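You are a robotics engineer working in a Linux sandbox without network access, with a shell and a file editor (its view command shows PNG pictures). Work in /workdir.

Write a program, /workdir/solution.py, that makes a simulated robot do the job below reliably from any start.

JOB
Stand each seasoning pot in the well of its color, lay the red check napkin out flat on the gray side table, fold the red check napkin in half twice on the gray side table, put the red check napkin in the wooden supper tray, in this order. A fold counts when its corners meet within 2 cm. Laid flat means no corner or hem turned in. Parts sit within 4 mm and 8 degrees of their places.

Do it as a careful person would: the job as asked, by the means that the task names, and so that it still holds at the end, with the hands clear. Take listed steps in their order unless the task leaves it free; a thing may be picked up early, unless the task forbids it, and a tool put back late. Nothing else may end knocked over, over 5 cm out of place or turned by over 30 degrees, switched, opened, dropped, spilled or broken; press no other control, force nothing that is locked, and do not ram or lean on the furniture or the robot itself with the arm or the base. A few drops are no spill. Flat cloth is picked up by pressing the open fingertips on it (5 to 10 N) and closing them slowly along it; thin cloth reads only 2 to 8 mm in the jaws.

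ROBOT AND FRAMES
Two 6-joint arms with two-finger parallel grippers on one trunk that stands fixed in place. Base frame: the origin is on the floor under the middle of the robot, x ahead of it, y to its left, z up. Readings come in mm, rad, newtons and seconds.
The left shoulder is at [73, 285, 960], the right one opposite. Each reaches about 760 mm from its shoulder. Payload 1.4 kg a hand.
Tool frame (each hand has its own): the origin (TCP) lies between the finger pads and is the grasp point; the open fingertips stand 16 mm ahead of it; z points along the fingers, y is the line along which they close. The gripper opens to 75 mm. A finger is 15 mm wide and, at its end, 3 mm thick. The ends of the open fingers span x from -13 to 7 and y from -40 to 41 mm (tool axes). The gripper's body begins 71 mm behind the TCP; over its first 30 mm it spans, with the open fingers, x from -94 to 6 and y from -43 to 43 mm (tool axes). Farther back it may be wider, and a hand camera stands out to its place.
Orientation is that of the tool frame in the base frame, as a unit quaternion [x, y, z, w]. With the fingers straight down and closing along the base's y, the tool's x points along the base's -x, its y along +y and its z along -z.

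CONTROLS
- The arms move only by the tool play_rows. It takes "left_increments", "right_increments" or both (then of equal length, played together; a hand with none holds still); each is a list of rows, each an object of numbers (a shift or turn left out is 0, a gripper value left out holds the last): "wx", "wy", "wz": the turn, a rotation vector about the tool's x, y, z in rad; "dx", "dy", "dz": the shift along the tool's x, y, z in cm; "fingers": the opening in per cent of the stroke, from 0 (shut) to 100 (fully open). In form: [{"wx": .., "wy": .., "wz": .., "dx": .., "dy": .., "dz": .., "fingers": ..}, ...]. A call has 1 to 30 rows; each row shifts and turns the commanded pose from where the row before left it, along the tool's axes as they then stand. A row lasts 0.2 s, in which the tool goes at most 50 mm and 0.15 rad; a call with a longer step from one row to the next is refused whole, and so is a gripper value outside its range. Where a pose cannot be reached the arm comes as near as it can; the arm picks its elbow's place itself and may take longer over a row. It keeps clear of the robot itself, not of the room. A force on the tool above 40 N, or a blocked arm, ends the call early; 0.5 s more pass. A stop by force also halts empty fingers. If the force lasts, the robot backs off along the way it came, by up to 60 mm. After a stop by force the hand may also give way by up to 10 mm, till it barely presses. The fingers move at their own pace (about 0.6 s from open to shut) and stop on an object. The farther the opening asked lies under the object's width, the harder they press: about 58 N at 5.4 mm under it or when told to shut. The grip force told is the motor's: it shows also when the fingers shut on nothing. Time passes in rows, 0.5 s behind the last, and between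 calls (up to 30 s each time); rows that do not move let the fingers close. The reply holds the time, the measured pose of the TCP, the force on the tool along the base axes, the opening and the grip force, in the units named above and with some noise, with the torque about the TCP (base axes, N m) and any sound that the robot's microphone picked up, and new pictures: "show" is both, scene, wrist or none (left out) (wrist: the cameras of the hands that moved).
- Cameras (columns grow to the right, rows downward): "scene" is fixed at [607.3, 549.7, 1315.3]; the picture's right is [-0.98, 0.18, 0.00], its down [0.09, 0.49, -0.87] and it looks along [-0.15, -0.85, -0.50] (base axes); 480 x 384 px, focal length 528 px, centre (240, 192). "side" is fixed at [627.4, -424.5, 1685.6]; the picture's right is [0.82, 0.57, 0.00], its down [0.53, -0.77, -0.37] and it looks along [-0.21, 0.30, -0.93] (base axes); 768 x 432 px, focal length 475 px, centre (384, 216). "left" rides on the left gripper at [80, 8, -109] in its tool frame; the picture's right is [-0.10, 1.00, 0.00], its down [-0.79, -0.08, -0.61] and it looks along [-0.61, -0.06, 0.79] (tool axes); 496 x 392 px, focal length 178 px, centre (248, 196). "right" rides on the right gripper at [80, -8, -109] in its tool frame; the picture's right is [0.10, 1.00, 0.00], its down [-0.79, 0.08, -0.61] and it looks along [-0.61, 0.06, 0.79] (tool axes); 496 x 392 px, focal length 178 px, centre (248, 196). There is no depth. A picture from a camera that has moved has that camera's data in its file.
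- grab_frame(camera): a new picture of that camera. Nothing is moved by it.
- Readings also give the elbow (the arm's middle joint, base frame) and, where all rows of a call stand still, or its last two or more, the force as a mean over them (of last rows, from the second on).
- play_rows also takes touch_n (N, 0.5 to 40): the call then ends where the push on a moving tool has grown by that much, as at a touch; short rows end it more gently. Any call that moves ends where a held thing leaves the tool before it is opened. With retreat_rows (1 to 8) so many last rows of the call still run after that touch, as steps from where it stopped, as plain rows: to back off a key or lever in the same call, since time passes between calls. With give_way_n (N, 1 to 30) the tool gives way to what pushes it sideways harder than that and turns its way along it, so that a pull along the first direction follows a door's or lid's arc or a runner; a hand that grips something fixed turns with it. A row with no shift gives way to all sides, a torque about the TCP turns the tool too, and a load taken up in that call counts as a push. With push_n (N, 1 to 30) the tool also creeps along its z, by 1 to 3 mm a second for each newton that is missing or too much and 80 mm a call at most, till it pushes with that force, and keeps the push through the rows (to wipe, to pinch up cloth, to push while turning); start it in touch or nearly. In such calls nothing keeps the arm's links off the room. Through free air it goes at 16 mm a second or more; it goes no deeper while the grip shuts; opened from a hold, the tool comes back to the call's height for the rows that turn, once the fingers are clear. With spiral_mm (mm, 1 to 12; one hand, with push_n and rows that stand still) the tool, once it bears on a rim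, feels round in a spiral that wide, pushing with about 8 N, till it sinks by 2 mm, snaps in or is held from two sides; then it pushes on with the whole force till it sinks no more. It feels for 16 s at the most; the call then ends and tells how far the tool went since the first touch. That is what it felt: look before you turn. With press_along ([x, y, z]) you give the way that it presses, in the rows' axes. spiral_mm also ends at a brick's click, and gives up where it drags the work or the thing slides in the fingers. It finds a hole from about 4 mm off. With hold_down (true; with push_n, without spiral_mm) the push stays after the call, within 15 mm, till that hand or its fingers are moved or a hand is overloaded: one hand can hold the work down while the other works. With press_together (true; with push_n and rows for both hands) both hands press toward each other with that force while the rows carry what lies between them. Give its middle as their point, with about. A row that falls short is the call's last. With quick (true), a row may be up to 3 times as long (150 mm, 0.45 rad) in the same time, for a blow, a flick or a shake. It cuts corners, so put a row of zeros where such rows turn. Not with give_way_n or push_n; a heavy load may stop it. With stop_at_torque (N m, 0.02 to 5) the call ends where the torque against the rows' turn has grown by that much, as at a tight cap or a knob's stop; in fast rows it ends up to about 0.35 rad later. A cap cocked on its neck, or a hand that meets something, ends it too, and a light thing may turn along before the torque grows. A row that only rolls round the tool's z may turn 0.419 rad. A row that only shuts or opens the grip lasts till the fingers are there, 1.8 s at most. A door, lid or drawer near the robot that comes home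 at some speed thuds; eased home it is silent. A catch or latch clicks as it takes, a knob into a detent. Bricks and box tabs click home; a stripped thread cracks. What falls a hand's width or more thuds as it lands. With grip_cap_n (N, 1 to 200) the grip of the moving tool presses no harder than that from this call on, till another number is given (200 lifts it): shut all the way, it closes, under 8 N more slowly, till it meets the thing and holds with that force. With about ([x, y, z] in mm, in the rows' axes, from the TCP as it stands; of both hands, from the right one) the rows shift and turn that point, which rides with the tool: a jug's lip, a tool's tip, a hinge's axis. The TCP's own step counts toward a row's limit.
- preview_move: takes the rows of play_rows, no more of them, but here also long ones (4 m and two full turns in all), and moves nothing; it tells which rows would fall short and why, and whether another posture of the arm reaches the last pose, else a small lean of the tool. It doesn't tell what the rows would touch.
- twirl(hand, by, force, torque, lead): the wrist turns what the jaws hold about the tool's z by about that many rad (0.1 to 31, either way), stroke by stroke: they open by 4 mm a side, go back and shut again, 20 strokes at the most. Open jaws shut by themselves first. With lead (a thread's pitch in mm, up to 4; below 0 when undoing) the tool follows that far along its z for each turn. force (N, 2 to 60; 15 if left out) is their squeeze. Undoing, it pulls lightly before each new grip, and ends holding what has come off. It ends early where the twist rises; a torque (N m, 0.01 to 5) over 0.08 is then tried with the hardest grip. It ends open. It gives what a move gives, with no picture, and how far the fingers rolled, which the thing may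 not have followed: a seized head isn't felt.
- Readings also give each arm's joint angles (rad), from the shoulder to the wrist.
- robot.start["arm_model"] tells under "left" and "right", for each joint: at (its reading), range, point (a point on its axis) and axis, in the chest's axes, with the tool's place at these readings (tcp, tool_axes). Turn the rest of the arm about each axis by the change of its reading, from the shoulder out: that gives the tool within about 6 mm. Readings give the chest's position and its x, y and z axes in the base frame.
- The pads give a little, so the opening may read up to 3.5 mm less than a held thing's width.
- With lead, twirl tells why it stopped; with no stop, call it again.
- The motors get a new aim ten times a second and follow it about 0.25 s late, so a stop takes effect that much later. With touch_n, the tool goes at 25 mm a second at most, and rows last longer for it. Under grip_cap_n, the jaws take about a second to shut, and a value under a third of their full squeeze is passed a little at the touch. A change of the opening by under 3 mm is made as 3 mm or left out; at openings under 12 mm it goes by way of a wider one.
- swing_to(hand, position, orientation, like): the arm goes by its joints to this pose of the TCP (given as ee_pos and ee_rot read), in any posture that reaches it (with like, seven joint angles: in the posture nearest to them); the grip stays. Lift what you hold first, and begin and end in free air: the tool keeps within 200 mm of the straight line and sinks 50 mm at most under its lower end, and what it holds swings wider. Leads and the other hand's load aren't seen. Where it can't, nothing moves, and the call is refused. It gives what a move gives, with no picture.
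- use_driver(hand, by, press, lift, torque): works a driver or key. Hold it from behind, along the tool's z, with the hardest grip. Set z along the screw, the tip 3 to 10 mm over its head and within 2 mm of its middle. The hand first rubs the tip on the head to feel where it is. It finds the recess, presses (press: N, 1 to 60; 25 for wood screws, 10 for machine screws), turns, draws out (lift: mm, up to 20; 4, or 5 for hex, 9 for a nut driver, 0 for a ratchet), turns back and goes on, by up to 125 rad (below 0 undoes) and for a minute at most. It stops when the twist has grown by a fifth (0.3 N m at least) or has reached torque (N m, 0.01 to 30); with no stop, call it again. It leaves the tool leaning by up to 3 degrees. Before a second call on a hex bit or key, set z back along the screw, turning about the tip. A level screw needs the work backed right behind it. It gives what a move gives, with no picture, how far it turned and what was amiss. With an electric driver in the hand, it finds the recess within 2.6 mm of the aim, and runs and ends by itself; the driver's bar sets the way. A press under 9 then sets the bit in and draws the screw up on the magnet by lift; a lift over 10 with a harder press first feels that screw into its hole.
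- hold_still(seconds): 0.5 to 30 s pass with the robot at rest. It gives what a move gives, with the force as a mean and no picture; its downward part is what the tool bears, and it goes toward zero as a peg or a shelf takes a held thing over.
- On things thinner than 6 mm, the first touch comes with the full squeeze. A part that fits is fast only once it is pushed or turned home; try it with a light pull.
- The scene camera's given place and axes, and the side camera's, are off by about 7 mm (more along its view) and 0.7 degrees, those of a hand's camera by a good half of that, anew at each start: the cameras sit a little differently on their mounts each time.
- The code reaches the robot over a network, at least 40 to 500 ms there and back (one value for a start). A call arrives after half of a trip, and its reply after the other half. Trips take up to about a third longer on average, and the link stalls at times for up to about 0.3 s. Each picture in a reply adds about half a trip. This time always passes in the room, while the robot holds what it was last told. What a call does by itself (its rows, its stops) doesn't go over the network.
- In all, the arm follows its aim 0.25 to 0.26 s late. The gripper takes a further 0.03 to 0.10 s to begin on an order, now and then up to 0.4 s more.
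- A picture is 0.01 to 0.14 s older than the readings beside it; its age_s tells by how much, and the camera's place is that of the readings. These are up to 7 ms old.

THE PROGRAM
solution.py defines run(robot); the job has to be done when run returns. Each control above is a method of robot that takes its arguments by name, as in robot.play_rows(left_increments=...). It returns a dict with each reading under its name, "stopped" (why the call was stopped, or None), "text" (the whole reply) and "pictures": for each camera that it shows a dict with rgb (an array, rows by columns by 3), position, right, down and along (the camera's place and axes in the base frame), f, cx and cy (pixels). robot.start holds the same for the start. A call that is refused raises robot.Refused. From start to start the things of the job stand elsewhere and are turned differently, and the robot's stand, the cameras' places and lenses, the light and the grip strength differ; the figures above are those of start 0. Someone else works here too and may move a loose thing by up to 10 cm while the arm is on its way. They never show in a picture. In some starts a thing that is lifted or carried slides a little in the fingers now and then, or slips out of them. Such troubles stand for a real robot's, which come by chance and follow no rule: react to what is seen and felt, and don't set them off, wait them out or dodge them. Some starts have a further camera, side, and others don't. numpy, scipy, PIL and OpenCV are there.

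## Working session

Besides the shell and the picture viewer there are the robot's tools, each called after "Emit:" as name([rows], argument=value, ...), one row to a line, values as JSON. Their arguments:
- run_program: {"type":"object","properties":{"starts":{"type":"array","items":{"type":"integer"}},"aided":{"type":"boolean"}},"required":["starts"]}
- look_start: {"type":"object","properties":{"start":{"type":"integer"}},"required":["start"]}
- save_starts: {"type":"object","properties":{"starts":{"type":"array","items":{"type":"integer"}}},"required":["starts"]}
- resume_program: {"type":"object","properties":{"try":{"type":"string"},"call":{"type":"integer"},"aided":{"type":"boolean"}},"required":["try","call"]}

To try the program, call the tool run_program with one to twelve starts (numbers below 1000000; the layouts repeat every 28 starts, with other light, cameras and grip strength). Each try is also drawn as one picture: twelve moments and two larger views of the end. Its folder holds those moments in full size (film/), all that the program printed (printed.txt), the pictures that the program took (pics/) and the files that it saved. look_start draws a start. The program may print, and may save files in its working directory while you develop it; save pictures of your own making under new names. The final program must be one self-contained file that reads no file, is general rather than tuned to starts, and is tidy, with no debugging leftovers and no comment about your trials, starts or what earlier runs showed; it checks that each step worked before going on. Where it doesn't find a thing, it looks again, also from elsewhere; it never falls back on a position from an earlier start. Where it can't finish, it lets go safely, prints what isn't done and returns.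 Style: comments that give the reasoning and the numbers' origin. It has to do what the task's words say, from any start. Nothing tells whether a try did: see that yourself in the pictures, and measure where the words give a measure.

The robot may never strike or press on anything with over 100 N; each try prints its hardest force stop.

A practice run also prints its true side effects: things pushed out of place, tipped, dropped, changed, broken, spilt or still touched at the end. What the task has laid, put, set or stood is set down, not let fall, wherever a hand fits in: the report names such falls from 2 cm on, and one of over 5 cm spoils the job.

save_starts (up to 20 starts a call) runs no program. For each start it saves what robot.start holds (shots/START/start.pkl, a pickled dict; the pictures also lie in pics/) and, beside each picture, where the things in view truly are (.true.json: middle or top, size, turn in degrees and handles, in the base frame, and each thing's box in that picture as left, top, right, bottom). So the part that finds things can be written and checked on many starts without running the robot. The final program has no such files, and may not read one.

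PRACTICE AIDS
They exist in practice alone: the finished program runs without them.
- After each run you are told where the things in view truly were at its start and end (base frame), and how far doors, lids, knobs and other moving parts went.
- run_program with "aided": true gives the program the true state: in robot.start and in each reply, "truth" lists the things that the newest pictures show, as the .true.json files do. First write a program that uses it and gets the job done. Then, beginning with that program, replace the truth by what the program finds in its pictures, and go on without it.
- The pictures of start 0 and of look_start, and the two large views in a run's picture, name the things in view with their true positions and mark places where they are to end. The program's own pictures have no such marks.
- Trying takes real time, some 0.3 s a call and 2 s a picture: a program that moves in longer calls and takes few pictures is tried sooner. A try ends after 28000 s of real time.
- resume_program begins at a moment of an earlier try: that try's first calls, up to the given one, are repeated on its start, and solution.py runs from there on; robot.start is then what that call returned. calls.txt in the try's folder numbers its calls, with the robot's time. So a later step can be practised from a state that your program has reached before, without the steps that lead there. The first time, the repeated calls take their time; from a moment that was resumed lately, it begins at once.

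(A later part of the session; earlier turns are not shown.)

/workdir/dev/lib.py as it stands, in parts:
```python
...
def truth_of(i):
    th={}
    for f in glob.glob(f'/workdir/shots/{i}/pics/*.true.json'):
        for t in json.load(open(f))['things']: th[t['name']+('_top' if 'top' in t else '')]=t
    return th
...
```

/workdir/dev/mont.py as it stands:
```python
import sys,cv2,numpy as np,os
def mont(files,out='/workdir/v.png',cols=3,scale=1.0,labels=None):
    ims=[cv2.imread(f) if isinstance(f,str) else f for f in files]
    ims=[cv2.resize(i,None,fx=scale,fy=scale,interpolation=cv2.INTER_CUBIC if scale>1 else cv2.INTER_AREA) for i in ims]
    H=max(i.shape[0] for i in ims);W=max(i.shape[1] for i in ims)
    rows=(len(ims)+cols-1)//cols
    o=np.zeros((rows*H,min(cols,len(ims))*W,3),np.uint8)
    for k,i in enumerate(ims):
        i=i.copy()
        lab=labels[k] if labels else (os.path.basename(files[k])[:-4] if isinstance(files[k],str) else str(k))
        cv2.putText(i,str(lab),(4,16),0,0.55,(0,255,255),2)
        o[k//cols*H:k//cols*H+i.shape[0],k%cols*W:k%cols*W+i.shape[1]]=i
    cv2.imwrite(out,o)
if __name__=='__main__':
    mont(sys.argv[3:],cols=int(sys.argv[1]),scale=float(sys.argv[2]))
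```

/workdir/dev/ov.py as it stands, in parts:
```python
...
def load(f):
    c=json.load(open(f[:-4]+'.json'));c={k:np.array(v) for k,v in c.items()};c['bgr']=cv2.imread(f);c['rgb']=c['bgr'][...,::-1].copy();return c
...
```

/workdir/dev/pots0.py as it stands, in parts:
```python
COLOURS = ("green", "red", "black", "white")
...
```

```bash
cd /workdir && cat src/40_rig.py src/50_potsight.py
```

```text
# -------------------------------------------------------------------- motion
class Rig:
    """Both arms, commanded by true poses: (position, rotation) pairs in the base frame."""

    def __init__(self, robot):
        self.robot, self.reading = robot, robot.start
        self.command = {hand: read_pose(self.reading, hand) for hand in SIDE}
        self.touched = {}   # hand: its height when a stop or a push last shifted its command
        self.fixed = [name for name in robot.start["pictures"] if name not in SIDE]
        self.cal = Calibration(np.zeros(3), self.fixed + list(SIDE))
        self.pots = {}   # colour: middle of the top, for the pots that stand somewhere

    def joints(self, hand):
        return np.delete(self.reading[hand + "_joint angles"], 2)

    def tool(self, hand):
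        """Where the hand is."""
        return self.cal.true_tool(hand, self.joints(hand), read_pose(self.reading, hand))

    def goal(self, hand):
        """Where the hand was last told to be."""
        q = inverse(hand, *self.command[hand])
        return self.cal.true_tool(hand, self.joints(hand) if q is None else q, self.command[hand])

    def opening(self, hand):
        return self.reading[hand + "_gripper_width"]

    def clearance(self, hand, pose, opening=75.0, ignore=None):
        """The least gap between the hand and the room, pots included and the table's top left out."""
        points = pose[0] + hand_points(hand, opening) @ pose[1].T
        local = (points - at(self.cal.tray, 0)) @ rot_z(self.cal.tray[2])
        gaps = [WALLS[0] - local[:, 0], local[:, 1] - WALLS[1]]
        gaps += [np.maximum(low - local, local - high).max(1) for low, high in NEIGHBOURS]
        gaps += [np.maximum(np.linalg.norm(points[:, :2] - top[:2], axis=1) - POT_RADIUS, points[:, 2] - top[2])
                 for colour, top in self.pots.items() if colour != ignore]
        return np.min(gaps)

    def slack(self, hand, pose):
        """How far (rad) the arm stays from its joints' limits in this pose; below 0 out of reach."""
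        q = self.cal.read_joints(hand, pose)
        return -1.0 if q is None else min((q - JOINT_MIN).min(), (JOINT_MAX - q).min())

    def play(self, rows, **options):
        """Play rows for one or both hands; returns why they stopped early, or None."""
        self.reading = self.robot.play_rows(**{hand + "_increments": r for hand, r in rows.items()}, **options)
        lost = self.reading["stopped"] or "push_n" in options or "out of reach" in self.reading["text"]
        for hand in rows:
            p, R = self.command[hand]
            for row in rows[hand]:
                p = p + R @ [10 * row.get(k, 0) for k in ("dx", "dy", "dz")]
                R = R @ rot([row.get(k, 0) for k in ("wx", "wy", "wz")])
            self.command[hand] = p, R
            # A stop or a push shifts the command by an unknown amount. The reading stands in
            # for it, and does so well once the hand has come free of what it touched.
            height = self.tool(hand)[0][2]
            if lost or height > self.touched.get(hand, np.inf) + 8:
                self.command[hand] = read_pose(self.reading, hand)
                self.touched[hand] = height if lost else np.inf
        return self.reading["stopped"]

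    def move(self, paths, step=40.0, opening=None, **options):
        """Go along straight lines through lists of poses, one list for each hand that moves,
        by `step` mm a row at the most. Returns why the move stopped early, or None."""
        true = {hand: self.goal(hand) for hand in paths}
        told = {hand: self.command[hand] for hand in paths}
        rows = {hand: [] for hand in paths}
        for poses in zip(*paths.values()):
            ends = dict(zip(paths, poses))
            count = int(max(max(np.linalg.norm(p - true[hand][0]) / step,
                                np.linalg.norm(rotvec(true[hand][1].T @ R)) / min(0.13, step / 120))
                            for hand, (p, R) in ends.items())) + 1
            for hand in paths:
                for i in range(count):
                    q = self.cal.read_joints(hand, between(true[hand], ends[hand], (i + 1) / count))
                    if q is None:
                        raise Trouble(f"the {hand} hand does not reach {ends[hand][0].round()}")
                    (p0, R0), (p1, R1) = told[hand], forward(hand, q)[:2]
                    row = np.r_[R0.T @ (p1 - p0) / 10, rotvec(R0.T @ R1)].tolist()
                    rows[hand].append(dict(zip(("dx", "dy", "dz", "wx", "wy", "wz"), row)))
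                    told[hand] = p1, R1
            true = ends
        for r in rows.values():
            if opening is not None:
                r[0]["fingers"] = opening / 0.75
        for first in range(0, len(r), 30):
            if self.play({hand: r[first:first + 30] for hand, r in rows.items()}, **options):
                return self.reading["stopped"]
        return None

    def go(self, paths, **options):
        """A move through free air, where nothing should stop it."""
        stopped = self.move(paths, **options)
        if stopped:
            raise Trouble(stopped)

    def grip(self, openings, **options):
        self.play({hand: [{"fingers": mm / 0.75}] for hand, mm in openings.items()}, **options)

    def look(self, name):
        """A new picture, placed by the calibration, with the hands masked out."""
        view = View(name, self.robot.grab_frame(camera=name)["pictures"][name], self.reading)
        self.cal.pose_view(view)
        if name in SIDE:
            view.hide_hand(view.tool, view.opening)
        return view

    def travel(self, hand, pose, opening=None):
        """Go from one pose above all things to another, on an arc that the joints can follow."""
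        start, end = inverse(hand, *self.goal(hand)), inverse(hand, *pose)
        if start is None or end is None:
            raise Trouble(f"the {hand} hand does not reach {pose[0].round()}")
        count = int(abs(end - start).max() / 0.25) + 1
        path = [forward(hand, start + (end - start) * (i + 1) / count)[:2] for i in range(count)]
        floor = min(self.goal(hand)[0][2], pose[0][2])
        self.go({hand: [(at(p, max(p[2], floor)), R) for p, R in path]}, opening=opening)

    def park(self, hand):
        """High up in front of its own shoulder, out of the other hand's way."""
        self.travel(hand, (np.array([215.0, 320 * SIDE[hand], 1000]), aim(0, 5)))

    def look_from(self, hand, pose):
        self.travel(hand, pose)
        return self.look(hand)

    def vantage(self, hand, target, height, heading, lean, tilt=0.0):
        """A pose with the TCP at `height` from which the camera sees `target` just above the
        fingertips; it leans further if the arm is too short. None if there is no such pose."""
        for more in range(0, 45, 5):
            R = aim(heading, lean + more) @ rot_x(np.radians(tilt))
            sight = R @ [-0.33, 0, 0.94]
            camera = R @ [80, 0, -109]
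            p = target + sight * (height + camera[2] - target[2]) / sight[2] - camera
            if self.slack(hand, (p, R)) > 0.1 and self.clearance(hand, (p, R)) > 25:
                return p, R
        return None

    def calibrate(self):
        """Find the tray, then look at it with each hand from several sides. Returns the pictures."""
        views = [View(name, picture, self.reading) for name, picture in self.robot.start["pictures"].items()]
        tray = find_tray(views)
        if tray is None:
            raise Trouble("the tray is not to be seen")
        self.cal.state[:3] = tray
        for view in views:
            if view.name in self.fixed:
                self.cal.see_tray(view, rough=True)
        self.park("left")
        tours = {"right": [(-110, 0, 960, 0, 10, 0), (-90, 30, 900, -40, 5, 10), (-100, 60, 940, -30, 15, -10),
                           (-140, 20, 880, 15, 0, -8), (-80, 90, 960, 10, 15, 12)],
                 "left": [(-70, 60, 960, -70, 30, 0), (-90, 60, 900, -45, 35, 12), (-60, 80, 920, -90, 30, -15),
                          (-60, 70, 990, -60, 40, 0), (-70, 90, 880, -65, 25, 5)]}
        seen = []
        for hand, tour in tours.items():
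            poses = [self.vantage(hand, place(self.cal.tray, [x, y, 750]), *angles) for x, y, *angles in tour]
            views = [self.look_from(hand, pose) for pose in poses if pose]
            self.cal.see_fingertips(views)
            fits = 0
            for view in views + views[:2]:
                view.free[:] = 1
                self.cal.pose_view(view)
                view.hide_hand(view.tool, view.opening)
                fits += self.cal.see_tray(view, rough=fits < 2)
            print(hand, len(views), fits, np.degrees(self.cal.state[self.cal.slots[hand]][:6]).round(1), self.cal.tray.round(2))
            if fits < 2:
                raise Trouble(f"the {hand} hand's camera does not find the tray")
            self.park(hand)
            seen += views
        return seen


# --------------------------------------------------------------- seeing pots
COLOURS = ("green", "red", "black", "white")   # of the wells, from the tray's right to its left
CAP_RADIUS, CAP_HEIGHT = 16.0, 55.0            # of the cap's rounded rim above the pot's foot


class Map:
    """A picture laid out on a level plane: brightness and chroma (as logs) on a grid in x and y."""

    def __init__(self, view, low, high, z, step):
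        self.low, self.step, self.view, self.z = np.array(low[:2], float), step, view, z
        self.xy = np.stack(np.meshgrid(np.arange(low[0], high[0], step), np.arange(low[1], high[1], step),
                                       indexing="ij"), -1)
        uv = view.project(np.concatenate([self.xy, np.full(self.xy.shape[:2] + (1,), z)], -1))
        self.rgb = sample(view.image, uv)
        self.seen = (sample(view.free, uv) > 0.99).astype(np.float32)
        self.features = np.dstack([np.log(np.maximum(self.rgb.mean(2), 1)), *chroma(self.rgb)])

    def read(self, layer, xy):
        return sample(layer, ((xy - self.low) / self.step + 0.5)[..., ::-1])

    def mean(self, layer, radius):
        n = 2 * int(radius / self.step) + 1
        disc = cv2.getStructuringElement(cv2.MORPH_ELLIPSE, (n, n)).astype(np.float32)
        return cv2.filter2D(layer, -1, disc / disc.sum())

    def open_sides(self, xy, out):
        """Which directions from a cap at xy show the background; the others show the pot's body."""
        lean = (self.view.camera[0][:2] - xy) / (self.view.camera[0][2] - self.z)
        return (lean @ out.T < 0.08 + 0.35 * np.linalg.norm(lean, axis=-1, keepdims=True)).astype(np.float32)


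def circle(count):
    a = np.linspace(0, 2 * np.pi, count, endpoint=False)
    return np.c_[np.cos(a), np.sin(a)]


def stands_out(colour, inside, outside):
    """How far features differ from others in the way that a pot of this colour does."""
    d = inside - outside
    return np.hypot(d[..., 1], d[..., 2]) + {"white": 1.5, "black": -1.0}.get(colour, 0) * d[..., 0]


def cap_scores(plane, colour):
    """For each point of a map at cap height: how much it looks like the middle of such a cap
    (0 to 1), and whether that could be told."""
    inside, around = plane.mean(plane.features, 11), plane.mean(plane.features, 3)
    u, v = inside[..., 1], inside[..., 2]
    mottled = np.sqrt(np.maximum(plane.mean(plane.features[..., 1] ** 2, 11) - u * u, 0))
    like = {"green": ramp(u, -0.2, -0.4), "red": ramp(u, 0.5, 0.75) * ramp(v, 0.4, 0.25) * ramp(mottled, 0.4, 0.3)}.get(
        colour, ramp(np.hypot(u, v), 0.3, 0.18) * ramp(mottled, 0.2, 0.12))
    out = circle(16)
    rim = plane.xy[:, :, None] + 22 * out
    weight = plane.open_sides(plane.xy, out) * (plane.read(plane.mean(plane.seen, 3), rim) > 0.9)
    contrast = ramp(stands_out(colour, inside[:, :, None], plane.read(around, rim)), 0.1, 0.4)
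    told = (plane.mean(plane.seen, 11) > 0.9) & (weight.sum(2) >= 5)
    return like * ((contrast * weight).sum(2) / (weight.sum(2) + 1e-6)) ** 2 * told, told


def fit_cap(view, colour, guess):
    """The middle of the cap near `guess` (x, y, z), by a circle through its outline, or None."""
    plane = Map(view, guess - 50, guess + 50, guess[2], 1.0)
    score = cap_scores(plane, colour)[0] * (np.linalg.norm(plane.xy - guess[:2], axis=2) < 16)
    if score.max() < 0.45:
        return None
    centre = plane.xy[score > 0.9 * score.max()].mean(0)
    out, radii = circle(48), np.arange(9, 23.1, 0.5)
    for _ in range(3):
        rays = centre + radii[:, None] * out[:, None]
        line = plane.read(cv2.GaussianBlur(plane.features, (0, 0), 0.8), rays)
        step = stands_out(colour, line[:, :-4], line[:, 4:])
        step = np.maximum(step - 0.5 * step.max(1, keepdims=True), 0) * (step.max(1, keepdims=True) > 0.08)
        use = (plane.open_sides(centre, out) > 0) & (plane.read(plane.seen, rays[:, :-6]).min(1) > 0.9) & step.any(1)
        if use.sum() < 12:
            return None
        miss = (step @ radii[2:-2])[use] / step[use].sum(1) - CAP_RADIUS
        shift = np.zeros(2)
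        for _ in range(5):
            w = 1 / (1 + (miss - out[use] @ shift) ** 2)
            shift = np.linalg.solve(out[use].T @ (out[use] * w[:, None]) + 0.1 * np.eye(2), out[use].T @ (w * miss))
        centre = centre + shift
    return at(centre, guess[2]) if w.mean() > 0.5 else None


def find_pots(views, tray, colours):
    """Where pots stand on the table: all views have to show a cap at the same place."""
    corners = place(tray, [[-260, WALLS[1], 0], [WALLS[0], 520, 0]])
    planes = [Map(view, corners[0], corners[1], TABLE_Z + CAP_HEIGHT, 3.0) for view in views]
    local = (planes[0].xy - tray[:2]) @ rot_z(tray[2])[:2, :2]
    on_table = (abs(local) > TRAY_HALF + 10).any(2)
    found = {}
    for colour in colours:
        scores, told = np.array([cap_scores(plane, colour) for plane in planes]).swapaxes(0, 1)
        score = np.array([cv2.dilate(s, np.ones((3, 3))) + s for s in scores]).sum(0) / (2 * told.sum(0) + 2) * on_table
        if score.max() > 0.3:
            found[colour] = at(planes[0].xy[score > 0.9 * score.max()].mean(0), planes[0].z)
        found[colour + '_dbg'] = score, planes[0].xy
    return found
```

```bash
cd /workdir && cat dev/devtools.py dev/pots0.py dev/build.py dev/lib.py
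```

```text
# ---- development only
import pickle, time, os, json
np.set_printoptions(precision=1, suppress=True, linewidth=170)
T0 = time.time()
def truth(rig, name='red check napkin', cams=None):
    for c in cams or rig.fixed[::-1] + ['right', 'left']:
        for t in rig.robot.grab_frame(camera=c).get('truth') or []:
            if t['name'] == name and 'centre' in t: return t
def nap(rig, tag='', cams=None):
    t = truth(rig, cams=cams)
    if t is None: print('   NAP', tag, None); return
    print('   NAP', tag, np.array(t['own_corners']).astype(int).tolist(), t.get('lies_open'), t.get('top_z'), 't', rig.reading['t'], 'real', round(time.time() - T0))
    return np.array(t['own_corners'], float)
def st(rig, h, tag=''):
    print('  ', tag, h, rig.tool(h)[0], 'F', rig.reading[h + '_ft_force'], 'w', rig.opening(h), rig.reading['stopped'] and rig.reading['stopped'][:70])
def key(robot): return str(np.round(robot.start['pictures']['scene']['position'] if 'scene' in robot.start.get('pictures', {}) else robot.grab_frame(camera='scene')['pictures']['scene']['position']).astype(int).tolist()).replace(' ', '')
def save_cal(rig): pickle.dump((rig.cal.state, rig.cal.cov, rig.fixed), open('cal.pkl', 'wb'))
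import re
START = int(re.search(r'start(\d+)', os.getcwd()).group(1))
def dev_rig(robot):
    if robot.start['t'] == 0:
        rig = Rig(robot); rig.calibrate(); save_cal(rig)
        pickle.dump((rig.cal.state, rig.cal.cov, rig.fixed), open(f'/workdir/cache/{START}.pkl', 'wb'))
        return rig
    state, cov, fixed = pickle.load(open(f'/workdir/cache/{START}.pkl', 'rb'))
    robot.start['pictures'] = {n: None for n in fixed}
    rig = Rig(robot); rig.cal.state, rig.cal.cov = state, cov
    return rig
def lean_pose(rig, h, p, heading, lean=0, up=0):
    for l in range(lean, 90, 3):
        R = aim(heading, l)
        if min(rig.slack(h, (p, R)), rig.slack(h, (p + UP * up, R))) > 0.05: return np.array(p, float), R
    raise Trouble('no reach')
def pinch(rig, h, p, heading, lean=10, opening=50, force=6):
    p, R = lean_pose(rig, h, p, heading, lean, 50)
    print('lean', np.degrees(np.arccos(-R[2, 2])))
    p = p - R @ [6, 0, 16]; p[2] = max(p[2], 740 - (R @ [6, 0, 16])[2])
    rig.travel(h, lean_pose(rig, h, at(p - R[:, 2] * 60, 870), heading, lean), opening=opening)
    rig.go({h: [(at(p, 795), R)]})
    rig.go({h: [(p + UP * 6, R)]}, step=10); st(rig, h, 'near')
    down = (-rig.tool(h)[1][2]).tolist()
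    rig.play({h: [{}] * 6}, push_n=force, press_along=down); st(rig, h, 'press'); print('   tip z', tipz(rig, h), rig.reading['text'].split('chest axes')[-1][60:])
    rig.look(h)
    rig.play({h: [{'fingers': f} for f in np.linspace(opening / .75, 0, 5)[1:]]}, push_n=force, press_along=down); st(rig, h, 'shut')
def tipz(rig, h):
    p, R = rig.tool(h)
    return np.array([(p + finger_hull(s, rig.opening(h)) @ R.T)[:, 2].min() for s in (1, -1)])
_look = Rig.look
_n = [0]
def _dev_look(self, name):
    g = self.robot.grab_frame(camera=name)
    view = View(name, g['pictures'][name], self.reading)
    self.cal.pose_view(view)
    if name in SIDE: view.hide_hand(view.tool, view.opening)
    _n[0] += 1
    os.makedirs('views', exist_ok=True)
    pickle.dump(dict(name=name, picture=g['pictures'][name], reading={k: v for k, v in self.reading.items() if k not in ('pictures', 'truth', 'arm_model')}, camera=view.camera, tool=getattr(view, 'tool', None),
                     tools={h: self.tool(h) for h in SIDE}, truth=g.get('truth'), tray=self.cal.tray.copy()), open(f'views/{_n[0]:03d}_{name}.pkl', 'wb'))
    return view
Rig.look = _dev_look


COLOURS = ("green", "red", "black", "white")
GRIP_DEPTH = 13.0
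def plan_grasp(rig, hand, colour, here, there):
    best = None
    for lean in range(0, 41, 8):
        ends = []
        for top, opening in ((here, 50), (there, 42)):
            options = []
            for heading in range(-120, 121, 10):
                R = aim(heading, lean)
                poses = [(top + (dz - GRIP_DEPTH) * UP, R) for dz in (0, 25, 75)]
                if min(rig.slack(hand, pose) for pose in poses) > 0.1:
                    gap = min(rig.clearance(hand, pose, opening, colour) for pose in poses)
                    options.append((min(gap, 12) - abs(heading) / 60, heading, gap))
            ends.append(max(options, default=(-99, 0, 0)))
        score = min(ends)[0] + 0.2 * max(ends)[0] - lean / 12
        if best is None or score > best[0]:
            best = score, lean, ends
    print('  plan', colour, best[1], np.round(best[2], 1).tolist())
    return [aim(e[1], best[1]) for e in best[2]]
def settle(rig, hand, pose, tol=0.7):
    for _ in range(4):
        err = pose[0] - rig.tool(hand)[0]
        if np.linalg.norm(err) < tol: break
        rig.go({hand: [(rig.goal(hand)[0] + err, pose[1])]}, step=10)
def run(robot):
    rig = dev_rig(robot); h = 'right'
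    def tr(c): 
        t = truth(rig, c + ' seasoning pot'); return np.array(t['centre'], float)
    for c in COLOURS: rig.pots[c] = at(tr(c), 797)
    for k, c in enumerate(COLOURS):
        well = place(rig.cal.tray, at(WELLS[k], 802))
        rig.pots[c] = at(tr(c), 797)
        R0, R1 = plan_grasp(rig, h, c, rig.pots[c], well)
        v = rig.look_from(h, (rig.pots[c] + UP * 60, R0)); 
        rig.pots[c] = at(tr(c), 797)
        rig.go({h: [(rig.pots[c] + UP * 25, R0)]}, opening=50); rig.look(h)
        g = (rig.pots[c] - UP * GRIP_DEPTH, R0)
        rig.go({h: [g]}, step=15); settle(rig, h, g, 1.5); rig.look(h)
        rig.grip({h: 0}, grip_cap_n=25); rig.look(h)
        p, R = rig.tool(h); bottom = R.T @ (at(tr(c), 740) - p); w = rig.opening(h)
        rig.go({h: [(g[0] + UP * 75, R0)]}, step=15); rig.look(h)
        p, R = rig.tool(h); print('  width', w, 'bottom', bottom, 'after', R.T @ (tr(c) - 28 * UP - p))
        bottom[1] = 0
        target = lambda z: (at(place(rig.cal.tray, WELLS[k]), z) - R1 @ bottom, R1)
        rig.travel(h, target(815)); v = rig.look(h); ok = rig.cal.see_tray(v)
        rig.go({h: [target(768)]}, step=15); settle(rig, h, target(768)); v = rig.look(h)
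        T = truth(rig, 'wooden supper tray')['centre']; W = np.array(T[:2]) + WELLS[k, :2]
        print('  hover', ok, 'cmd err', rig.tool(h)[0] - target(768)[0], 'true off', tr(c) - at(W, 796.5), 'tray', rig.cal.tray[:2] - T[:2])
        rig.go({h: [(rig.goal(h)[0] - UP * 14, R1)]}, step=5); print('  down', rig.tool(h)[0] - target(762)[0], tr(c) - at(W, 790.5), rig.reading[h + '_ft_force'])
        down = (-rig.tool(h)[1][2]).tolist()
        z = (rig.tool(h)[0] - target(762)[0])[2]
        rig.play({h: [{}] * 8}, push_n=6, press_along=down, **({'spiral_mm': 5} if z > -4 else {}))
        print('  push', rig.tool(h)[0] - target(762)[0], tr(c) - at(W, 790.5), rig.reading[h + '_ft_force'], rig.reading['stopped'], rig.reading['text'].split('chest axes')[-1][58:])
        rig.look(h)
        rig.grip({h: 42}); rig.go({h: [(rig.goal(h)[0] + UP * 70, R1)]}, step=15); rig.look(h)
        print('  end', tr(c) - at(W, 790.5), rig.reading['t'], round(time.time() - T0)); rig.pots[c] = well
        rig.grip({h: 75})
    rig.park(h); rig.look('scene')
import glob,sys
files=sorted(glob.glob('/workdir/src/[0-8]*.py'))+(sys.argv[1:] or ['/workdir/src/90_run.py'])
open('/workdir/solution.py','w').write(''.join(open(f).read() for f in files))
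import glob,pickle,sys,json
sys.path.insert(0,'/workdir/dev')
for _f in sorted(glob.glob('/workdir/src/[0-8]*.py')): exec(compile(open(_f).read(),_f,'exec'))
np.set_printoptions(precision=2,suppress=True,linewidth=170)
from mont import mont
def truth_of(i):
    th={}
    for f in glob.glob(f'/workdir/shots/{i}/pics/*.true.json'):
        for t in json.load(open(f))['things']: th[t['name']+('_top' if 'top' in t else '')]=t
    return th
def load_view(f):
    d=pickle.load(open(f,'rb'));v=View(d['name'],d['picture'],d['reading']);v.camera=d['camera'];v.d=d;v.file=f
    if v.name in SIDE: v.tool=d['tool'];v.hide_hand(v.tool,v.opening)
    v.truth={t['name']:t for t in d['truth'] or [] if 'centre' in t}
    return v
def bgr(im): return np.clip(im[...,::-1],0,255).astype(np.uint8)
def ortho(v,x0,x1,y0,y1,res=1.,z=742):
    X,Y=np.meshgrid(np.arange(x1,x0,-res),np.arange(y1,y0,-res),indexing='ij')
    im=bgr(sample(v.image,v.project(np.stack([X,Y,0*X+z],-1)))*1.3).copy()
    for x in range(int(x0)//50*50+50,int(x1),50):
        for y in range(int(y0)//50*50+50,int(y1),50): cv2.circle(im,(int((y1-y)/res),int((x1-x)/res)),1,(255,255,0),-1)
        cv2.putText(im,str(x),(0,int((x1-x)/res)),0,.35,(255,255,0))
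    for y in range(int(y0)//50*50+50,int(y1),50): cv2.putText(im,str(y),(int((y1-y)/res)-10,im.shape[0]-3),0,.35,(255,255,0))
    n=v.truth.get('red check napkin')
    if n:
        for i,c in enumerate(n['own_corners']):
            c=v.on_plane(v.project(np.array(c,float)),z);cv2.putText(im,str(i),(int((y1-c[1])/res)+3,int((x1-c[0])/res)),0,.4,(0,255,0));cv2.circle(im,(int((y1-c[1])/res),int((x1-c[0])/res)),2,(0,255,0),-1)
    return im
```

View /workdir/start0/pics/000_scene.png

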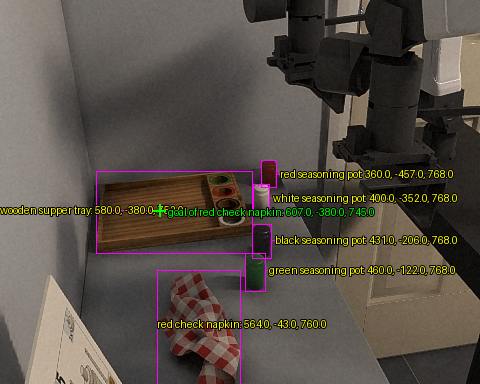

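View /workdir/start0/pics/000_side.png

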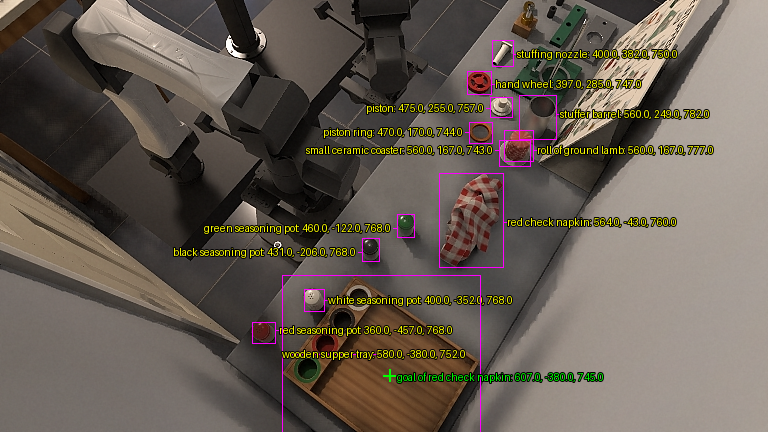

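```bash
cd /workdir && cat dev/cloth0.py dev/e3.py dev/t11.py dev/t8.py dev/t10.py dev/mont.py summ.py; python3 -c "
import json
for t in json.load(open('shots/0/pics/000_side.true.json'))['things']: print(t)
" 2>/dev/null || ls shots/0/pics
```

```text
# ---- cloth experiments
TIP = np.array([6.0, 0, 16])
def tip(rig, h):
    p, R = rig.tool(h); return p + R @ TIP
def tip_pose(rig, h, point, heading, lean=10, up=0):
    for l in range(lean, 90, 3):
        R = aim(heading, l); p = np.asarray(point, float) - R @ TIP
        if min(rig.slack(h, (p, R)), rig.slack(h, (p + UP * up, R))) > 0.05: return p, R
    raise Trouble(f'no reach {h} {point} {heading}')
def radial(h, p):
    d = np.asarray(p, float)[:2] - arm_base(h)[:2]; return np.degrees(np.arctan2(d[1], d[0]))
def wrap(a): return (a + 180) % 360 - 180
def pinch_plan(rig, h, point, axis, tol=25):
    best = None
    for d in np.linspace(-tol, tol, 5):
        for hd in (axis + d, axis + d + 180):
            hd = wrap(hd)
            for l in range(0, 48, 4):
                R = aim(hd, l); p = point - R @ TIP
                if min(rig.slack(h, (p, R)), rig.slack(h, (p + UP * 60, R))) > 0.08 and rig.clearance(h, (p, R), 50) > 10:
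                    c = abs(d) + 0.5 * abs(l - 15) + 0.15 * abs(wrap(hd - radial(h, point)))
                    if best is None or c < best[0]: best = c, hd, l
    if best is None: raise Trouble('no pinch pose')
    return best[1:]
def press_close(rig, hands, opening, force=6, n=3):
    for h in hands:
        down = (-rig.tool(h)[1][2]).tolist()
        rig.play({h: [{}] * 5 + [{'fingers': f} for f in np.linspace(opening / .75, 0, n + 1)[1:]]}, push_n=force, press_along=down)
        print('   pinched', h, tip(rig, h), tipz(rig, h), 'w', rig.opening(h), 't', rig.reading['t'])
def pinch2(rig, h, point, axis, tol=25, opening=45, force=6, look=False, n=3):
    point = at(point, 743)
    hd, l = pinch_plan(rig, h, point, axis, tol); print('   pinch', h, point, round(axis), 'heading', round(hd), 'lean', l)
    R = aim(hd, l); p = point - R @ TIP
    rig.travel(h, tip_pose(rig, h, at(point - R[:, 2] * 40, 850), hd, l), opening=opening)
    rig.go({h: [(p + UP * 60, R)]})
    rig.go({h: [(p + UP * 6, R)]}, step=15)
    if look: rig.look(h)
    press_close(rig, [h], opening, force, n)
    if look: rig.look(h)
    rig.go({h: [(rig.goal(h)[0] + UP * 25, R)]}, step=10)
    return rig.opening(h)
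def red_mask(view, box, res=2., z=742):
    X, Y = np.meshgrid(np.arange(box[0], box[1], res), np.arange(box[2], box[3], res), indexing='ij')
    uv = view.project(np.stack([X, Y, 0 * X + z], -1)); u, v = chroma(sample(view.image, uv))
    m = ((u > .22) & (v < .25) & (sample(view.free, uv) > .9)).astype(np.uint8)
    m = cv2.morphologyEx(m, cv2.MORPH_CLOSE, cv2.getStructuringElement(cv2.MORPH_ELLIPSE, (11, 11)))
    return np.stack([X, Y], -1)[m > 0]
def bisector(view, c):
    P = red_mask(view, (c[0] - 45, c[0] + 45, c[1] - 45, c[1] + 45), z=745) - c[:2]
    d = P[np.linalg.norm(P, axis=1) < 40].mean(0); return np.degrees(np.arctan2(d[1], d[0]))
def dirn(a): return np.array([np.cos(np.radians(a)), np.sin(np.radians(a)), 0])
def both(rig, pts, heads=(-35, 35), lean=20, **kw):
    """pts: list of (x, y, z, gap) for the fingertips"""
    rig.go({h: [tip_pose(rig, h, [x, y + SIDE[h] * g / 2, z], hd, lean) for x, y, z, g in pts] for h, hd in zip(('left', 'right'), heads)}, **kw)
def gap(rig): return np.linalg.norm(tip(rig, 'left') - tip(rig, 'right'))
def stretch(rig, x, y, z, g, gmax=390):
    while g < gmax:
        g += 15; both(rig, [(x, y, z, g)], step=10)
        print('    g', g, round(gap(rig), 1), rig.reading['left_ft_force'], rig.reading['right_ft_force'], rig.opening('left'), rig.opening('right'))
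        if g - gap(rig) > 12: break
    return gap(rig)
def top(rig, tag=''):
    c = nap(rig, tag, cams=['scene', 'side', 'left', 'right']); [rig.look(n) for n in rig.fixed]; return c
def run(robot):
    rig = dev_rig(robot); tx, ty = rig.cal.tray[:2]
    c = nap(rig)
    for h, i in (('right', 2), ('left', 3)):
        v = rig.look_from(h, rig.vantage(h, c[i], 880, radial(h, c[i]), 0))
        a = bisector(v, c[i])
        pinch2(rig, h, c[i] + dirn(a) * 26, a, look=True); nap(rig, h)
    y = ty + 310
    both(rig, [(tx + 20, y, 900, 190), (tx + 30, y, 1030, 190)], step=20); top(rig)
    g = stretch(rig, tx + 30, y, 1030, 190) - 5; top(rig)
    both(rig, [(tx + 90, y, 1020, g), (tx - 20, y, 950, g), (tx - 170, y, 780, g), (tx - 200, y, 750, g)], step=15); top(rig)
    rig.grip({'left': 40, 'right': 40})
    rig.go({h: [(rig.goal(h)[0] + [-20, 0, 100], rig.goal(h)[1])] for h in SIDE}, step=20)
    rig.park('left'); c = top(rig)
    rig.look_from('right', rig.vantage('right', c.mean(0), 980, 25, 0)); rig.park('right'); top(rig)
from lib import *
import time
for r in ('013_start10','013_start27'):
    fs=sorted(glob.glob(f'runs/{r}/views/*.pkl'));V=[load_view(f) for f in fs]
    tray=V[10].d['tray']
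    s=pickle.load(open(f"shots/{r.split('start')[1]}/start.pkl",'rb'));T=truth_of(int(r.split('start')[1]))
    for v in V[:10]:
        C=Calibration(tray,['scene','side','left','right']);C.state,C.cov,_=pickle.load(open(f'runs/{r}/cal.pkl','rb'));C.see_tray(v);v.free[:]=1;v.hide_hand(v.tool,75)
    for W in (V[:5],V[:10]):
        t=time.time();F=find_pots(W,tray,COLOURS)
        for c in COLOURS:
            s,xy=F[c+'_dbg'];tr=np.array(T[c+' seasoning pot']['centre'])
            print(r,c,F.get(c,tr*0)[:2]-tr[:2],'peak %.2f other %.2f'%(s.max(),(s*(np.linalg.norm(xy-tr[:2],axis=2)>20)).max()),end=' | ')
        print(round(time.time()-t,1))
    for v in V:
        if v.name!='right': continue
        o=[]
        for c in COLOURS:
            t=v.truth.get(c+' seasoning pot')
            if t:
                g=np.array(t['centre'],float)+[0,0,26.5];d=np.linalg.norm(g-v.tool[0]);f=fit_cap(v,c,g+[3,-3,0])
                if d<100: o.append(f"{c} d{d:.0f} {None if f is None else (f-g)[:2].round(1)}")
        if o: print(v.file[-13:],v.opening,o)
from lib import *
fs=sorted(glob.glob(sys.argv[1]+'/views/*.pkl'));sel=[int(a) for a in sys.argv[3].split(',')];box=eval(sys.argv[2])
V=[load_view(fs[i]) for i in sel]
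mont([ortho(v,*box) for v in V],cols=min(3,len(V)),labels=[v.file[-14:-4] for v in V])
from lib import *
fs=sorted(glob.glob(sys.argv[1]+'/views/*.pkl'));sel=[int(a) for a in sys.argv[2].split(',')]
V=[load_view(fs[i]) for i in sel]
crop=eval(sys.argv[3]) if len(sys.argv)>3 else (0,1000,0,1000)
mont([bgr(v.image[crop[0]:crop[1],crop[2]:crop[3]]*1.2) for v in V],cols=int(sys.argv[5]) if len(sys.argv)>5 else 4,scale=float(sys.argv[4]) if len(sys.argv)>4 else 1,labels=[v.file[-13:-4] for v in V])
import sys,cv2,numpy as np,os
def mont(files,out='/workdir/v.png',cols=3,scale=1.0,labels=None):
    ims=[cv2.imread(f) if isinstance(f,str) else f for f in files]
    ims=[cv2.resize(i,None,fx=scale,fy=scale,interpolation=cv2.INTER_CUBIC if scale>1 else cv2.INTER_AREA) for i in ims]
    H=max(i.shape[0] for i in ims);W=max(i.shape[1] for i in ims)
    rows=(len(ims)+cols-1)//cols
    o=np.zeros((rows*H,min(cols,len(ims))*W,3),np.uint8)
    for k,i in enumerate(ims):
        i=i.copy()
        lab=labels[k] if labels else (os.path.basename(files[k])[:-4] if isinstance(files[k],str) else str(k))
        cv2.putText(i,str(lab),(4,16),0,0.55,(0,255,255),2)
        o[k//cols*H:k//cols*H+i.shape[0],k%cols*W:k%cols*W+i.shape[1]]=i
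    cv2.imwrite(out,o)
if __name__=='__main__':
    mont(sys.argv[3:],cols=int(sys.argv[1]),scale=float(sys.argv[2]))
import pickle,json,glob,os
for i in range(40):
    if not os.path.exists(f'shots/{i}'): continue
    s=pickle.load(open(f'shots/{i}/start.pkl','rb'))
    th={}
    for f in glob.glob(f'shots/{i}/pics/*.true.json'):
        for t in json.load(open(f))['things']:
            th[t['name']+('_top' if 'top' in t else '')]=t
    print('==',i,list(s['pictures']),'L',s['left_ee_pos'],'R',s['right_ee_pos'],'chest',s['chest position'], 'scene',s['pictures']['scene']['position'])
    print('   table',th.get('gray side table_top'))
    t=th.get('wooden supper tray'); print('   tray',t and (t['centre'],t['size'],t['yaw']), th.get('wooden supper tray_top',{}).get('top'))
    print('   pots',[(k.split()[0],t['centre'],t['size'][0],t['size'][2]) for k,t in th.items() if 'seasoning' in k])
    t=th.get('red check napkin'); print('   nap',t and (t['centre'],t['own_corners'],t['top_z'],t['lies_open']))
    print('   other',[(k,t.get('centre',t.get('top'))[:2]) for k,t in th.items() if not any(w in k for w in ('seasoning','napkin','tray','side table'))])
{'name': 'white seasoning pot', 'centre': [400.0, -352.0, 768.0], 'size': [34.0, 34.0, 57.0], 'yaw': -81.0, 'tilt': 0, 'foot_top_z': [740.0, 797.0], 'box': [304, 289, 324, 311]}
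{'name': 'black seasoning pot', 'centre': [431.0, -206.0, 768.0], 'size': [34.0, 34.0, 57.0], 'yaw': -16.0, 'tilt': 0, 'foot_top_z': [740.0, 797.0], 'box': [362, 238, 379, 261]}
{'name': 'red seasoning pot', 'centre': [360.0, -457.0, 768.0], 'size': [34.0, 34.0, 57.0], 'yaw': -40.0, 'tilt': 0, 'foot_top_z': [740.0, 797.0], 'box': [252, 322, 275, 343]}
{'name': 'green seasoning pot', 'centre': [460.0, -122.0, 768.0], 'size': [34.0, 34.0, 57.0], 'yaw': 116.0, 'tilt': 0, 'foot_top_z': [740.0, 797.0], 'box': [397, 214, 414, 237]}
{'name': 'red check napkin', 'centre': [564.0, -43.0, 760.0], 'corners': [[579.0, 76.0, 755.0], [529.0, 79.0, 748.0], [550.0, -134.0, 755.0], [591.0, -134.0, 758.0]], 'top_z': 797.0, 'own_corners': [[528.0, -45.0, 751.0], [586.0, -106.0, 741.0], [626.0, -69.0, 741.0], [582.0, 73.0, 742.0]], 'lies_open': 0.19, 'box': [439, 173, 503, 267]}
{'name': 'gray side table', 'top': [535.0, 65.0, 740.0], 'size': [1200.0, 410.0], 'yaw': -90.0}
{'name': 'wooden supper tray', 'top': [607.0, -380.0, 745.0], 'size': [212.0, 218.0], 'yaw': -90.0}
{'name': 'piston ring', 'centre': [470.0, 170.0, 744.0], 'size': [50.0, 50.0, 8.0], 'yaw': -90.0, 'tilt': 0, 'foot_top_z': [740.0, 748.0], 'box': [469, 122, 492, 143]}
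{'name': 'hand wheel', 'centre': [397.0, 285.0, 747.0], 'size': [56.0, 56.0, 14.0], 'yaw': -90.0, 'tilt': 0, 'foot_top_z': [740.0, 754.0], 'box': [467, 71, 491, 94]}
{'name': 'roll of ground lamb', 'centre': [560.0, 167.0, 777.0], 'size': [46.0, 46.0, 62.0], 'yaw': -90.0, 'tilt': 0, 'foot_top_z': [746.0, 808.0], 'box': [504, 130, 533, 161]}
{'name': 'piston', 'centre': [475.0, 255.0, 757.0], 'size': [50.0, 50.0, 34.0], 'yaw': -90.0, 'tilt': 0, 'foot_top_z': [740.0, 774.0], 'box': [490, 97, 512, 117]}
{'name': 'wooden supper tray', 'centre': [580.0, -380.0, 752.0], 'size': [228.0, 288.0, 24.0], 'yaw': -90.0, 'tilt': 0, 'foot_top_z': [740.0, 764.0], 'box': [282, 275, 480, 432]}
{'name': 'small ceramic coaster', 'centre': [560.0, 167.0, 743.0], 'size': [68.0, 68.0, 6.0], 'yaw': 0.0, 'tilt': 0, 'foot_top_z': [740.0, 746.0], 'box': [499, 140, 530, 166]}
{'name': 'stuffer barrel', 'centre': [560.0, 249.0, 782.0], 'size': [58.0, 58.0, 85.0], 'yaw': -90.0, 'tilt': 0, 'foot_top_z': [740.0, 825.0], 'box': [519, 95, 556, 139]}
{'name': 'stuffing nozzle', 'centre': [400.0, 382.0, 750.0], 'size': [28.0, 56.0, 28.0], 'yaw': 0.0, 'tilt': 8, 'foot_top_z': [733.0, 768.0], 'box': [492, 40, 513, 66]}
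```

```bash
cd /workdir && cat > dev/t12.py <<'E'
from lib import *
for i in range(28):
    T=truth_of(i);t=np.array(T['wooden supper tray']['centre'])
    s=pickle.load(open(f'shots/{i}/start.pkl','rb'))
    print(i,'side' in s['pictures'],t[:2].astype(int),' '.join(c[0]+str((np.array(T[c+' seasoning pot']['centre'])-t)[:2].astype(int).tolist()).replace(' ','') if c+' seasoning pot' in T else c[0]+'?' for c in COLOURS), 'nap',(np.array(T['red check napkin']['centre'])-t)[:2].astype(int),T['red check napkin']['lies_open'], s['chest position'])
E
python3 dev/t12.py; cat runs/013_start27/printed.txt | tail -30; python3 - <<'E'
import pickle
s=pickle.load(open('/workdir/shots/0/start.pkl','rb'))
print(s['text'][:1500])
E
```

```text
0 True [ 580 -380] g[-120,258] r[-220,-77] b[-149,174] w[-180,28] nap [-16 337] 0.19 [0.0, -0.1, 960.2]
1 True [ 530 -330] g[-199,114] r[-184,-50] b[-171,173] w[-209,31] nap [-45 263] 0.24 [0.1, -0.0, 959.9]
2 True [ 530 -380] g[-219,52] r[-192,-113] b[-220,183] w[-201,-48] nap [ 33 334] 0.21 [-0.1, -0.1, 960.2]
3 True [ 530 -330] g[-196,65] r[-187,-90] b[-182,158] w[-166,215] nap [-77 340] 0.19 [0.2, 0.2, 960.2]
4 True [ 580 -380] g[-203,45] r[-222,-102] b[-156,273] w[-205,-36] nap [-14 346] 0.22 [-0.1, 0.1, 959.8]
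5 True [ 530 -380] g[-187,204] r[-217,-94] b[-197,107] w[-185,-8] nap [-54 342] 0.23 [0.0, -0.0, 959.9]
6 True [ 480 -330] g[-183,158] r[-224,93] b[-186,-52] w[-235,14] nap [-57 343] 0.21 [-0.0, 0.1, 960.2]
7 True [ 530 -430] g[-238,51] r[-206,-6] b[-181,60] w[-76,161] nap [-20 279] 0.22 [-0.0, -0.0, 960.0]
8 True [ 580 -380] g[-190,123] r[-192,-3] b[-169,244] w[-212,-64] nap [ 31 349] 0.2 [-0.0, -0.0, 959.9]
9 True [ 530 -480] g[-208,76] r[-192,-106] b[-150,205] w[-184,-25] nap [  8 302] 0.24 [-0.1, 0.1, 959.9]
10 True [ 530 -430] g[-138,154] r[-210,-119] b[-202,112] w[-201,-53] nap [-14 330] 0.24 [-0.1, -0.1, 960.1]
11 True [ 530 -380] g[-123,211] r[-219,-115] b[-189,56] w[-185,-36] nap [-21 269] 0.23 [0.0, 0.2, 960.1]
12 True [ 530 -380] g[-58,171] r[-226,-73] b[-202,171] w[-181,-11] nap [-58 317] 0.21 [0.1, -0.0, 959.8]
13 True [ 530 -380] g[-211,164] r[-205,-57] b[-72,155] w[-206,12] nap [ 12 361] 0.23 [-0.1, 0.1, 959.9]
14 True [ 530 -430] g[-151,287] r[-196,-119] b[-192,83] w[-196,-45] nap [ 51 350] 0.28 [0.1, 0.0, 960.0]
15 True [ 530 -430] g[-184,31] r[-186,164] b[-220,94] w[-187,-30] nap [ -4 338] 0.23 [-0.1, -0.0, 959.9]
16 True [ 580 -380] g[-132,276] r[-188,16] b[-158,192] w[-197,271] nap [-14 358] 0.24 [0.0, 0.1, 960.1]
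17 True [ 530 -330] g[-112,207] r[-196,-104] b[-2,234] w[-195,166] nap [-52 304] 0.18 [-0.1, -0.1, 959.9]
18 True [ 530 -480] g[-203,54] r[-188,-102] b[-172,226] w[-182,-27] nap [-21 269] 0.18 [-0.1, -0.0, 960.2]
19 True [ 530 -430] g[-123,158] r[-220,-94] b[-164,283] w[-200,-15] nap [-27 293] 0.2 [0.1, -0.1, 960.0]
20 True [ 530 -380] g[-32,166] r[-208,-113] b[-196,119] w[-185,-3] nap [-56 345] 0.21 [-0.1, -0.0, 960.0]
21 True [ 530 -430] g[-147,258] r[-207,-58] b[-215,183] w[-220,32] nap [-62 321] 0.24 [0.1, -0.1, 959.9]
22 True [ 530 -380] g[-182,76] r[-211,-113] b[-95,162] w[-220,-16] nap [-21 292] 0.24 [0.1, 0.0, 960.2]
23 True [ 530 -330] g[-219,56] r[-184,122] b[-119,207] w[-183,-79] nap [ 30 342] 0.25 [-0.1, 0.1, 960.0]
24 True [ 580 -330] g[-229,90] r[-183,-112] b[-163,171] w[-192,-29] nap [-52 356] 0.23 [0.1, -0.0, 959.8]
25 True [ 580 -480] g[-199,45] r[-200,-48] b[-84,198] w[-154,231] nap [-31 305] 0.23 [-0.1, 0.1, 960.0]
26 True [ 530 -480] g[-197,169] r[-183,-45] b[-181,79] w[-119,155] nap [ 15 272] 0.23 [0.2, 0.2, 960.1]
27 True [ 530 -380] g[-195,176] r[-186,-120] b[-200,21] w[-146,238] nap [ -7 351] 0.2 [-0.0, -0.0, 960.1]
right 5 7 [ 0.1 -0.2 -0.   1.   1.2  3.6] [ 533.  -378.8   -0. ]
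left 5 7 [-0.1 -0.   0.   0.5  1.4  1.1] [ 533.6 -381.6   -0. ]
  plan green 0 [[12.0, 0.0, 15.6], [12.0, 0.0, 32.5]]
  width 32.8 bottom [-1.  -2.2 43.2] after [-1.  -2.4 42.4]
  hover True cmd err [-0.3  0.  -0. ] true off [ 3.2  0.5 -1.5] tray [ 3.6 -1.6]
  down [-1.7 -0.3 -6.6] [ 1.2  0.5 -8.5] [0.2, 0.3, 1.1]
  push [ -1.4  -0.  -15. ] [  1.2   0.5 -15.5] [1.7, -0.7, 7.3] None 01, 1.0]]
  end [  1.2   1.5 -16.5] 70.7 92
  plan red 32 [[5.1, -90.0, 6.6], [11.2, -10.0, 11.4]]
Traceback (most recent call last):
  File "solution.py", line 729, in run
    rig.go({h: [(rig.pots[c] + UP * 25, R0)]}, opening=50); rig.look(h)
    ~~~~~~^^^^^^^^^^^^^^^^^^^^^^^^^^^^^^^^^^^^^^^^^^^^^^^^
  File "solution.py", line 554, in go
    raise Trouble(stopped)
<run_path>.Trouble: stopped in row 1 (right hand): the force on the tool passed its limit at 40 N (the readings are from after the stop); the commanded pose is now the measured one
t: 0.0
left_ee_pos: [273.5, 3.4, 957.5]
left_ee_rot: [0.001, 1.0, -0.001, 0.002]
left_ft_force: [-0.1, -0.3, -0.1]
left_moment: [-0.01, 0.01, 0.02]
left_gripper_width: 75.0
left_grasp_force: 0.1
left_joint angles: [0.857, 0.471, 0.0, 1.328, 1.339, 1.573, 0.855]
left_elbow: [152.0, 194.0, 1195.0]
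right_ee_pos: [300.9, -256.0, 1009.0]
right_ee_rot: [0.0, 1.0, 0.002, 0.001]
right_ft_force: [-0.3, 0.2, 0.4]
right_moment: [-0.01, -0.02, 0.01]
right_gripper_width: 75.0
right_grasp_force: 0.1
right_joint angles: [0.152, 0.063, 0.0, 1.646, 1.431, 1.567, 0.15]
right_elbow: [96.1, -294.1, 1223.0]
chest position: [0.0, -0.1, 960.2]
chest axes: [[1.0, 0.0, 0.0], [0.0, 1.0, 0.0], [0.0, 0.0, 1.0]]
```

```bash
cd /workdir && ls runs/013_start27 runs/013_start27/film runs/013_start27/pics | head -80; cat runs/013_start27/calls.txt | tail -20
```

```text
runs/013_start27:
cal.pkl
calls.txt
film
film.png
pics
printed.txt
solution.py
views

runs/013_start27/film:
00_0s.png
01_7s.png
02_12s.png
03_24s.png
04_30s.png
05_38s.png
06_44s.png
07_51s.png
08_57s.png
09_69s.png
10_78s.png
11_81s.png

runs/013_start27/pics:
000_left.json
000_left.png
000_right.json
000_right.png
000_scene.json
000_scene.png
000_side.json
000_side.png
003_right.json
003_right.png
006_right.json
006_right.png
008_right.json
008_right.png
011_right.json
011_right.png
013_right.json
013_right.png
017_left.json
017_left.png
020_left.json
020_left.png
022_left.json
022_left.png
025_left.json
025_left.png
027_left.json
027_left.png
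030_side.json
030_side.png
031_side.json
031_side.png
032_side.json
032_side.png
033_side.json
033_side.png
034_side.json
034_side.png
037_right.json
037_right.png
038_side.json
038_side.png
040_right.json
040_right.png
042_right.json
042_right.png
045_right.json
045_right.png
046_side.json
046_side.png
048_right.json
048_right.png
049_side.json
049_side.png
052_right.json
44 59.5 s play_rows
45 60.6 s play_rows
46 60.9 s grab_frame
47 61.4 s grab_frame
48 62.0 s grab_frame
49 63.6 s play_rows
50 63.9 s grab_frame
51 66.5 s play_rows
52 66.9 s grab_frame
53 67.4 s grab_frame
54 68.8 s play_rows
55 70.7 s play_rows
56 71.1 s grab_frame
57 71.6 s grab_frame
58 73.0 s play_rows
59 73.4 s grab_frame
60 78.3 s play_rows
61 78.6 s grab_frame
62 79.1 s grab_frame
63 80.6 s play_rows
```

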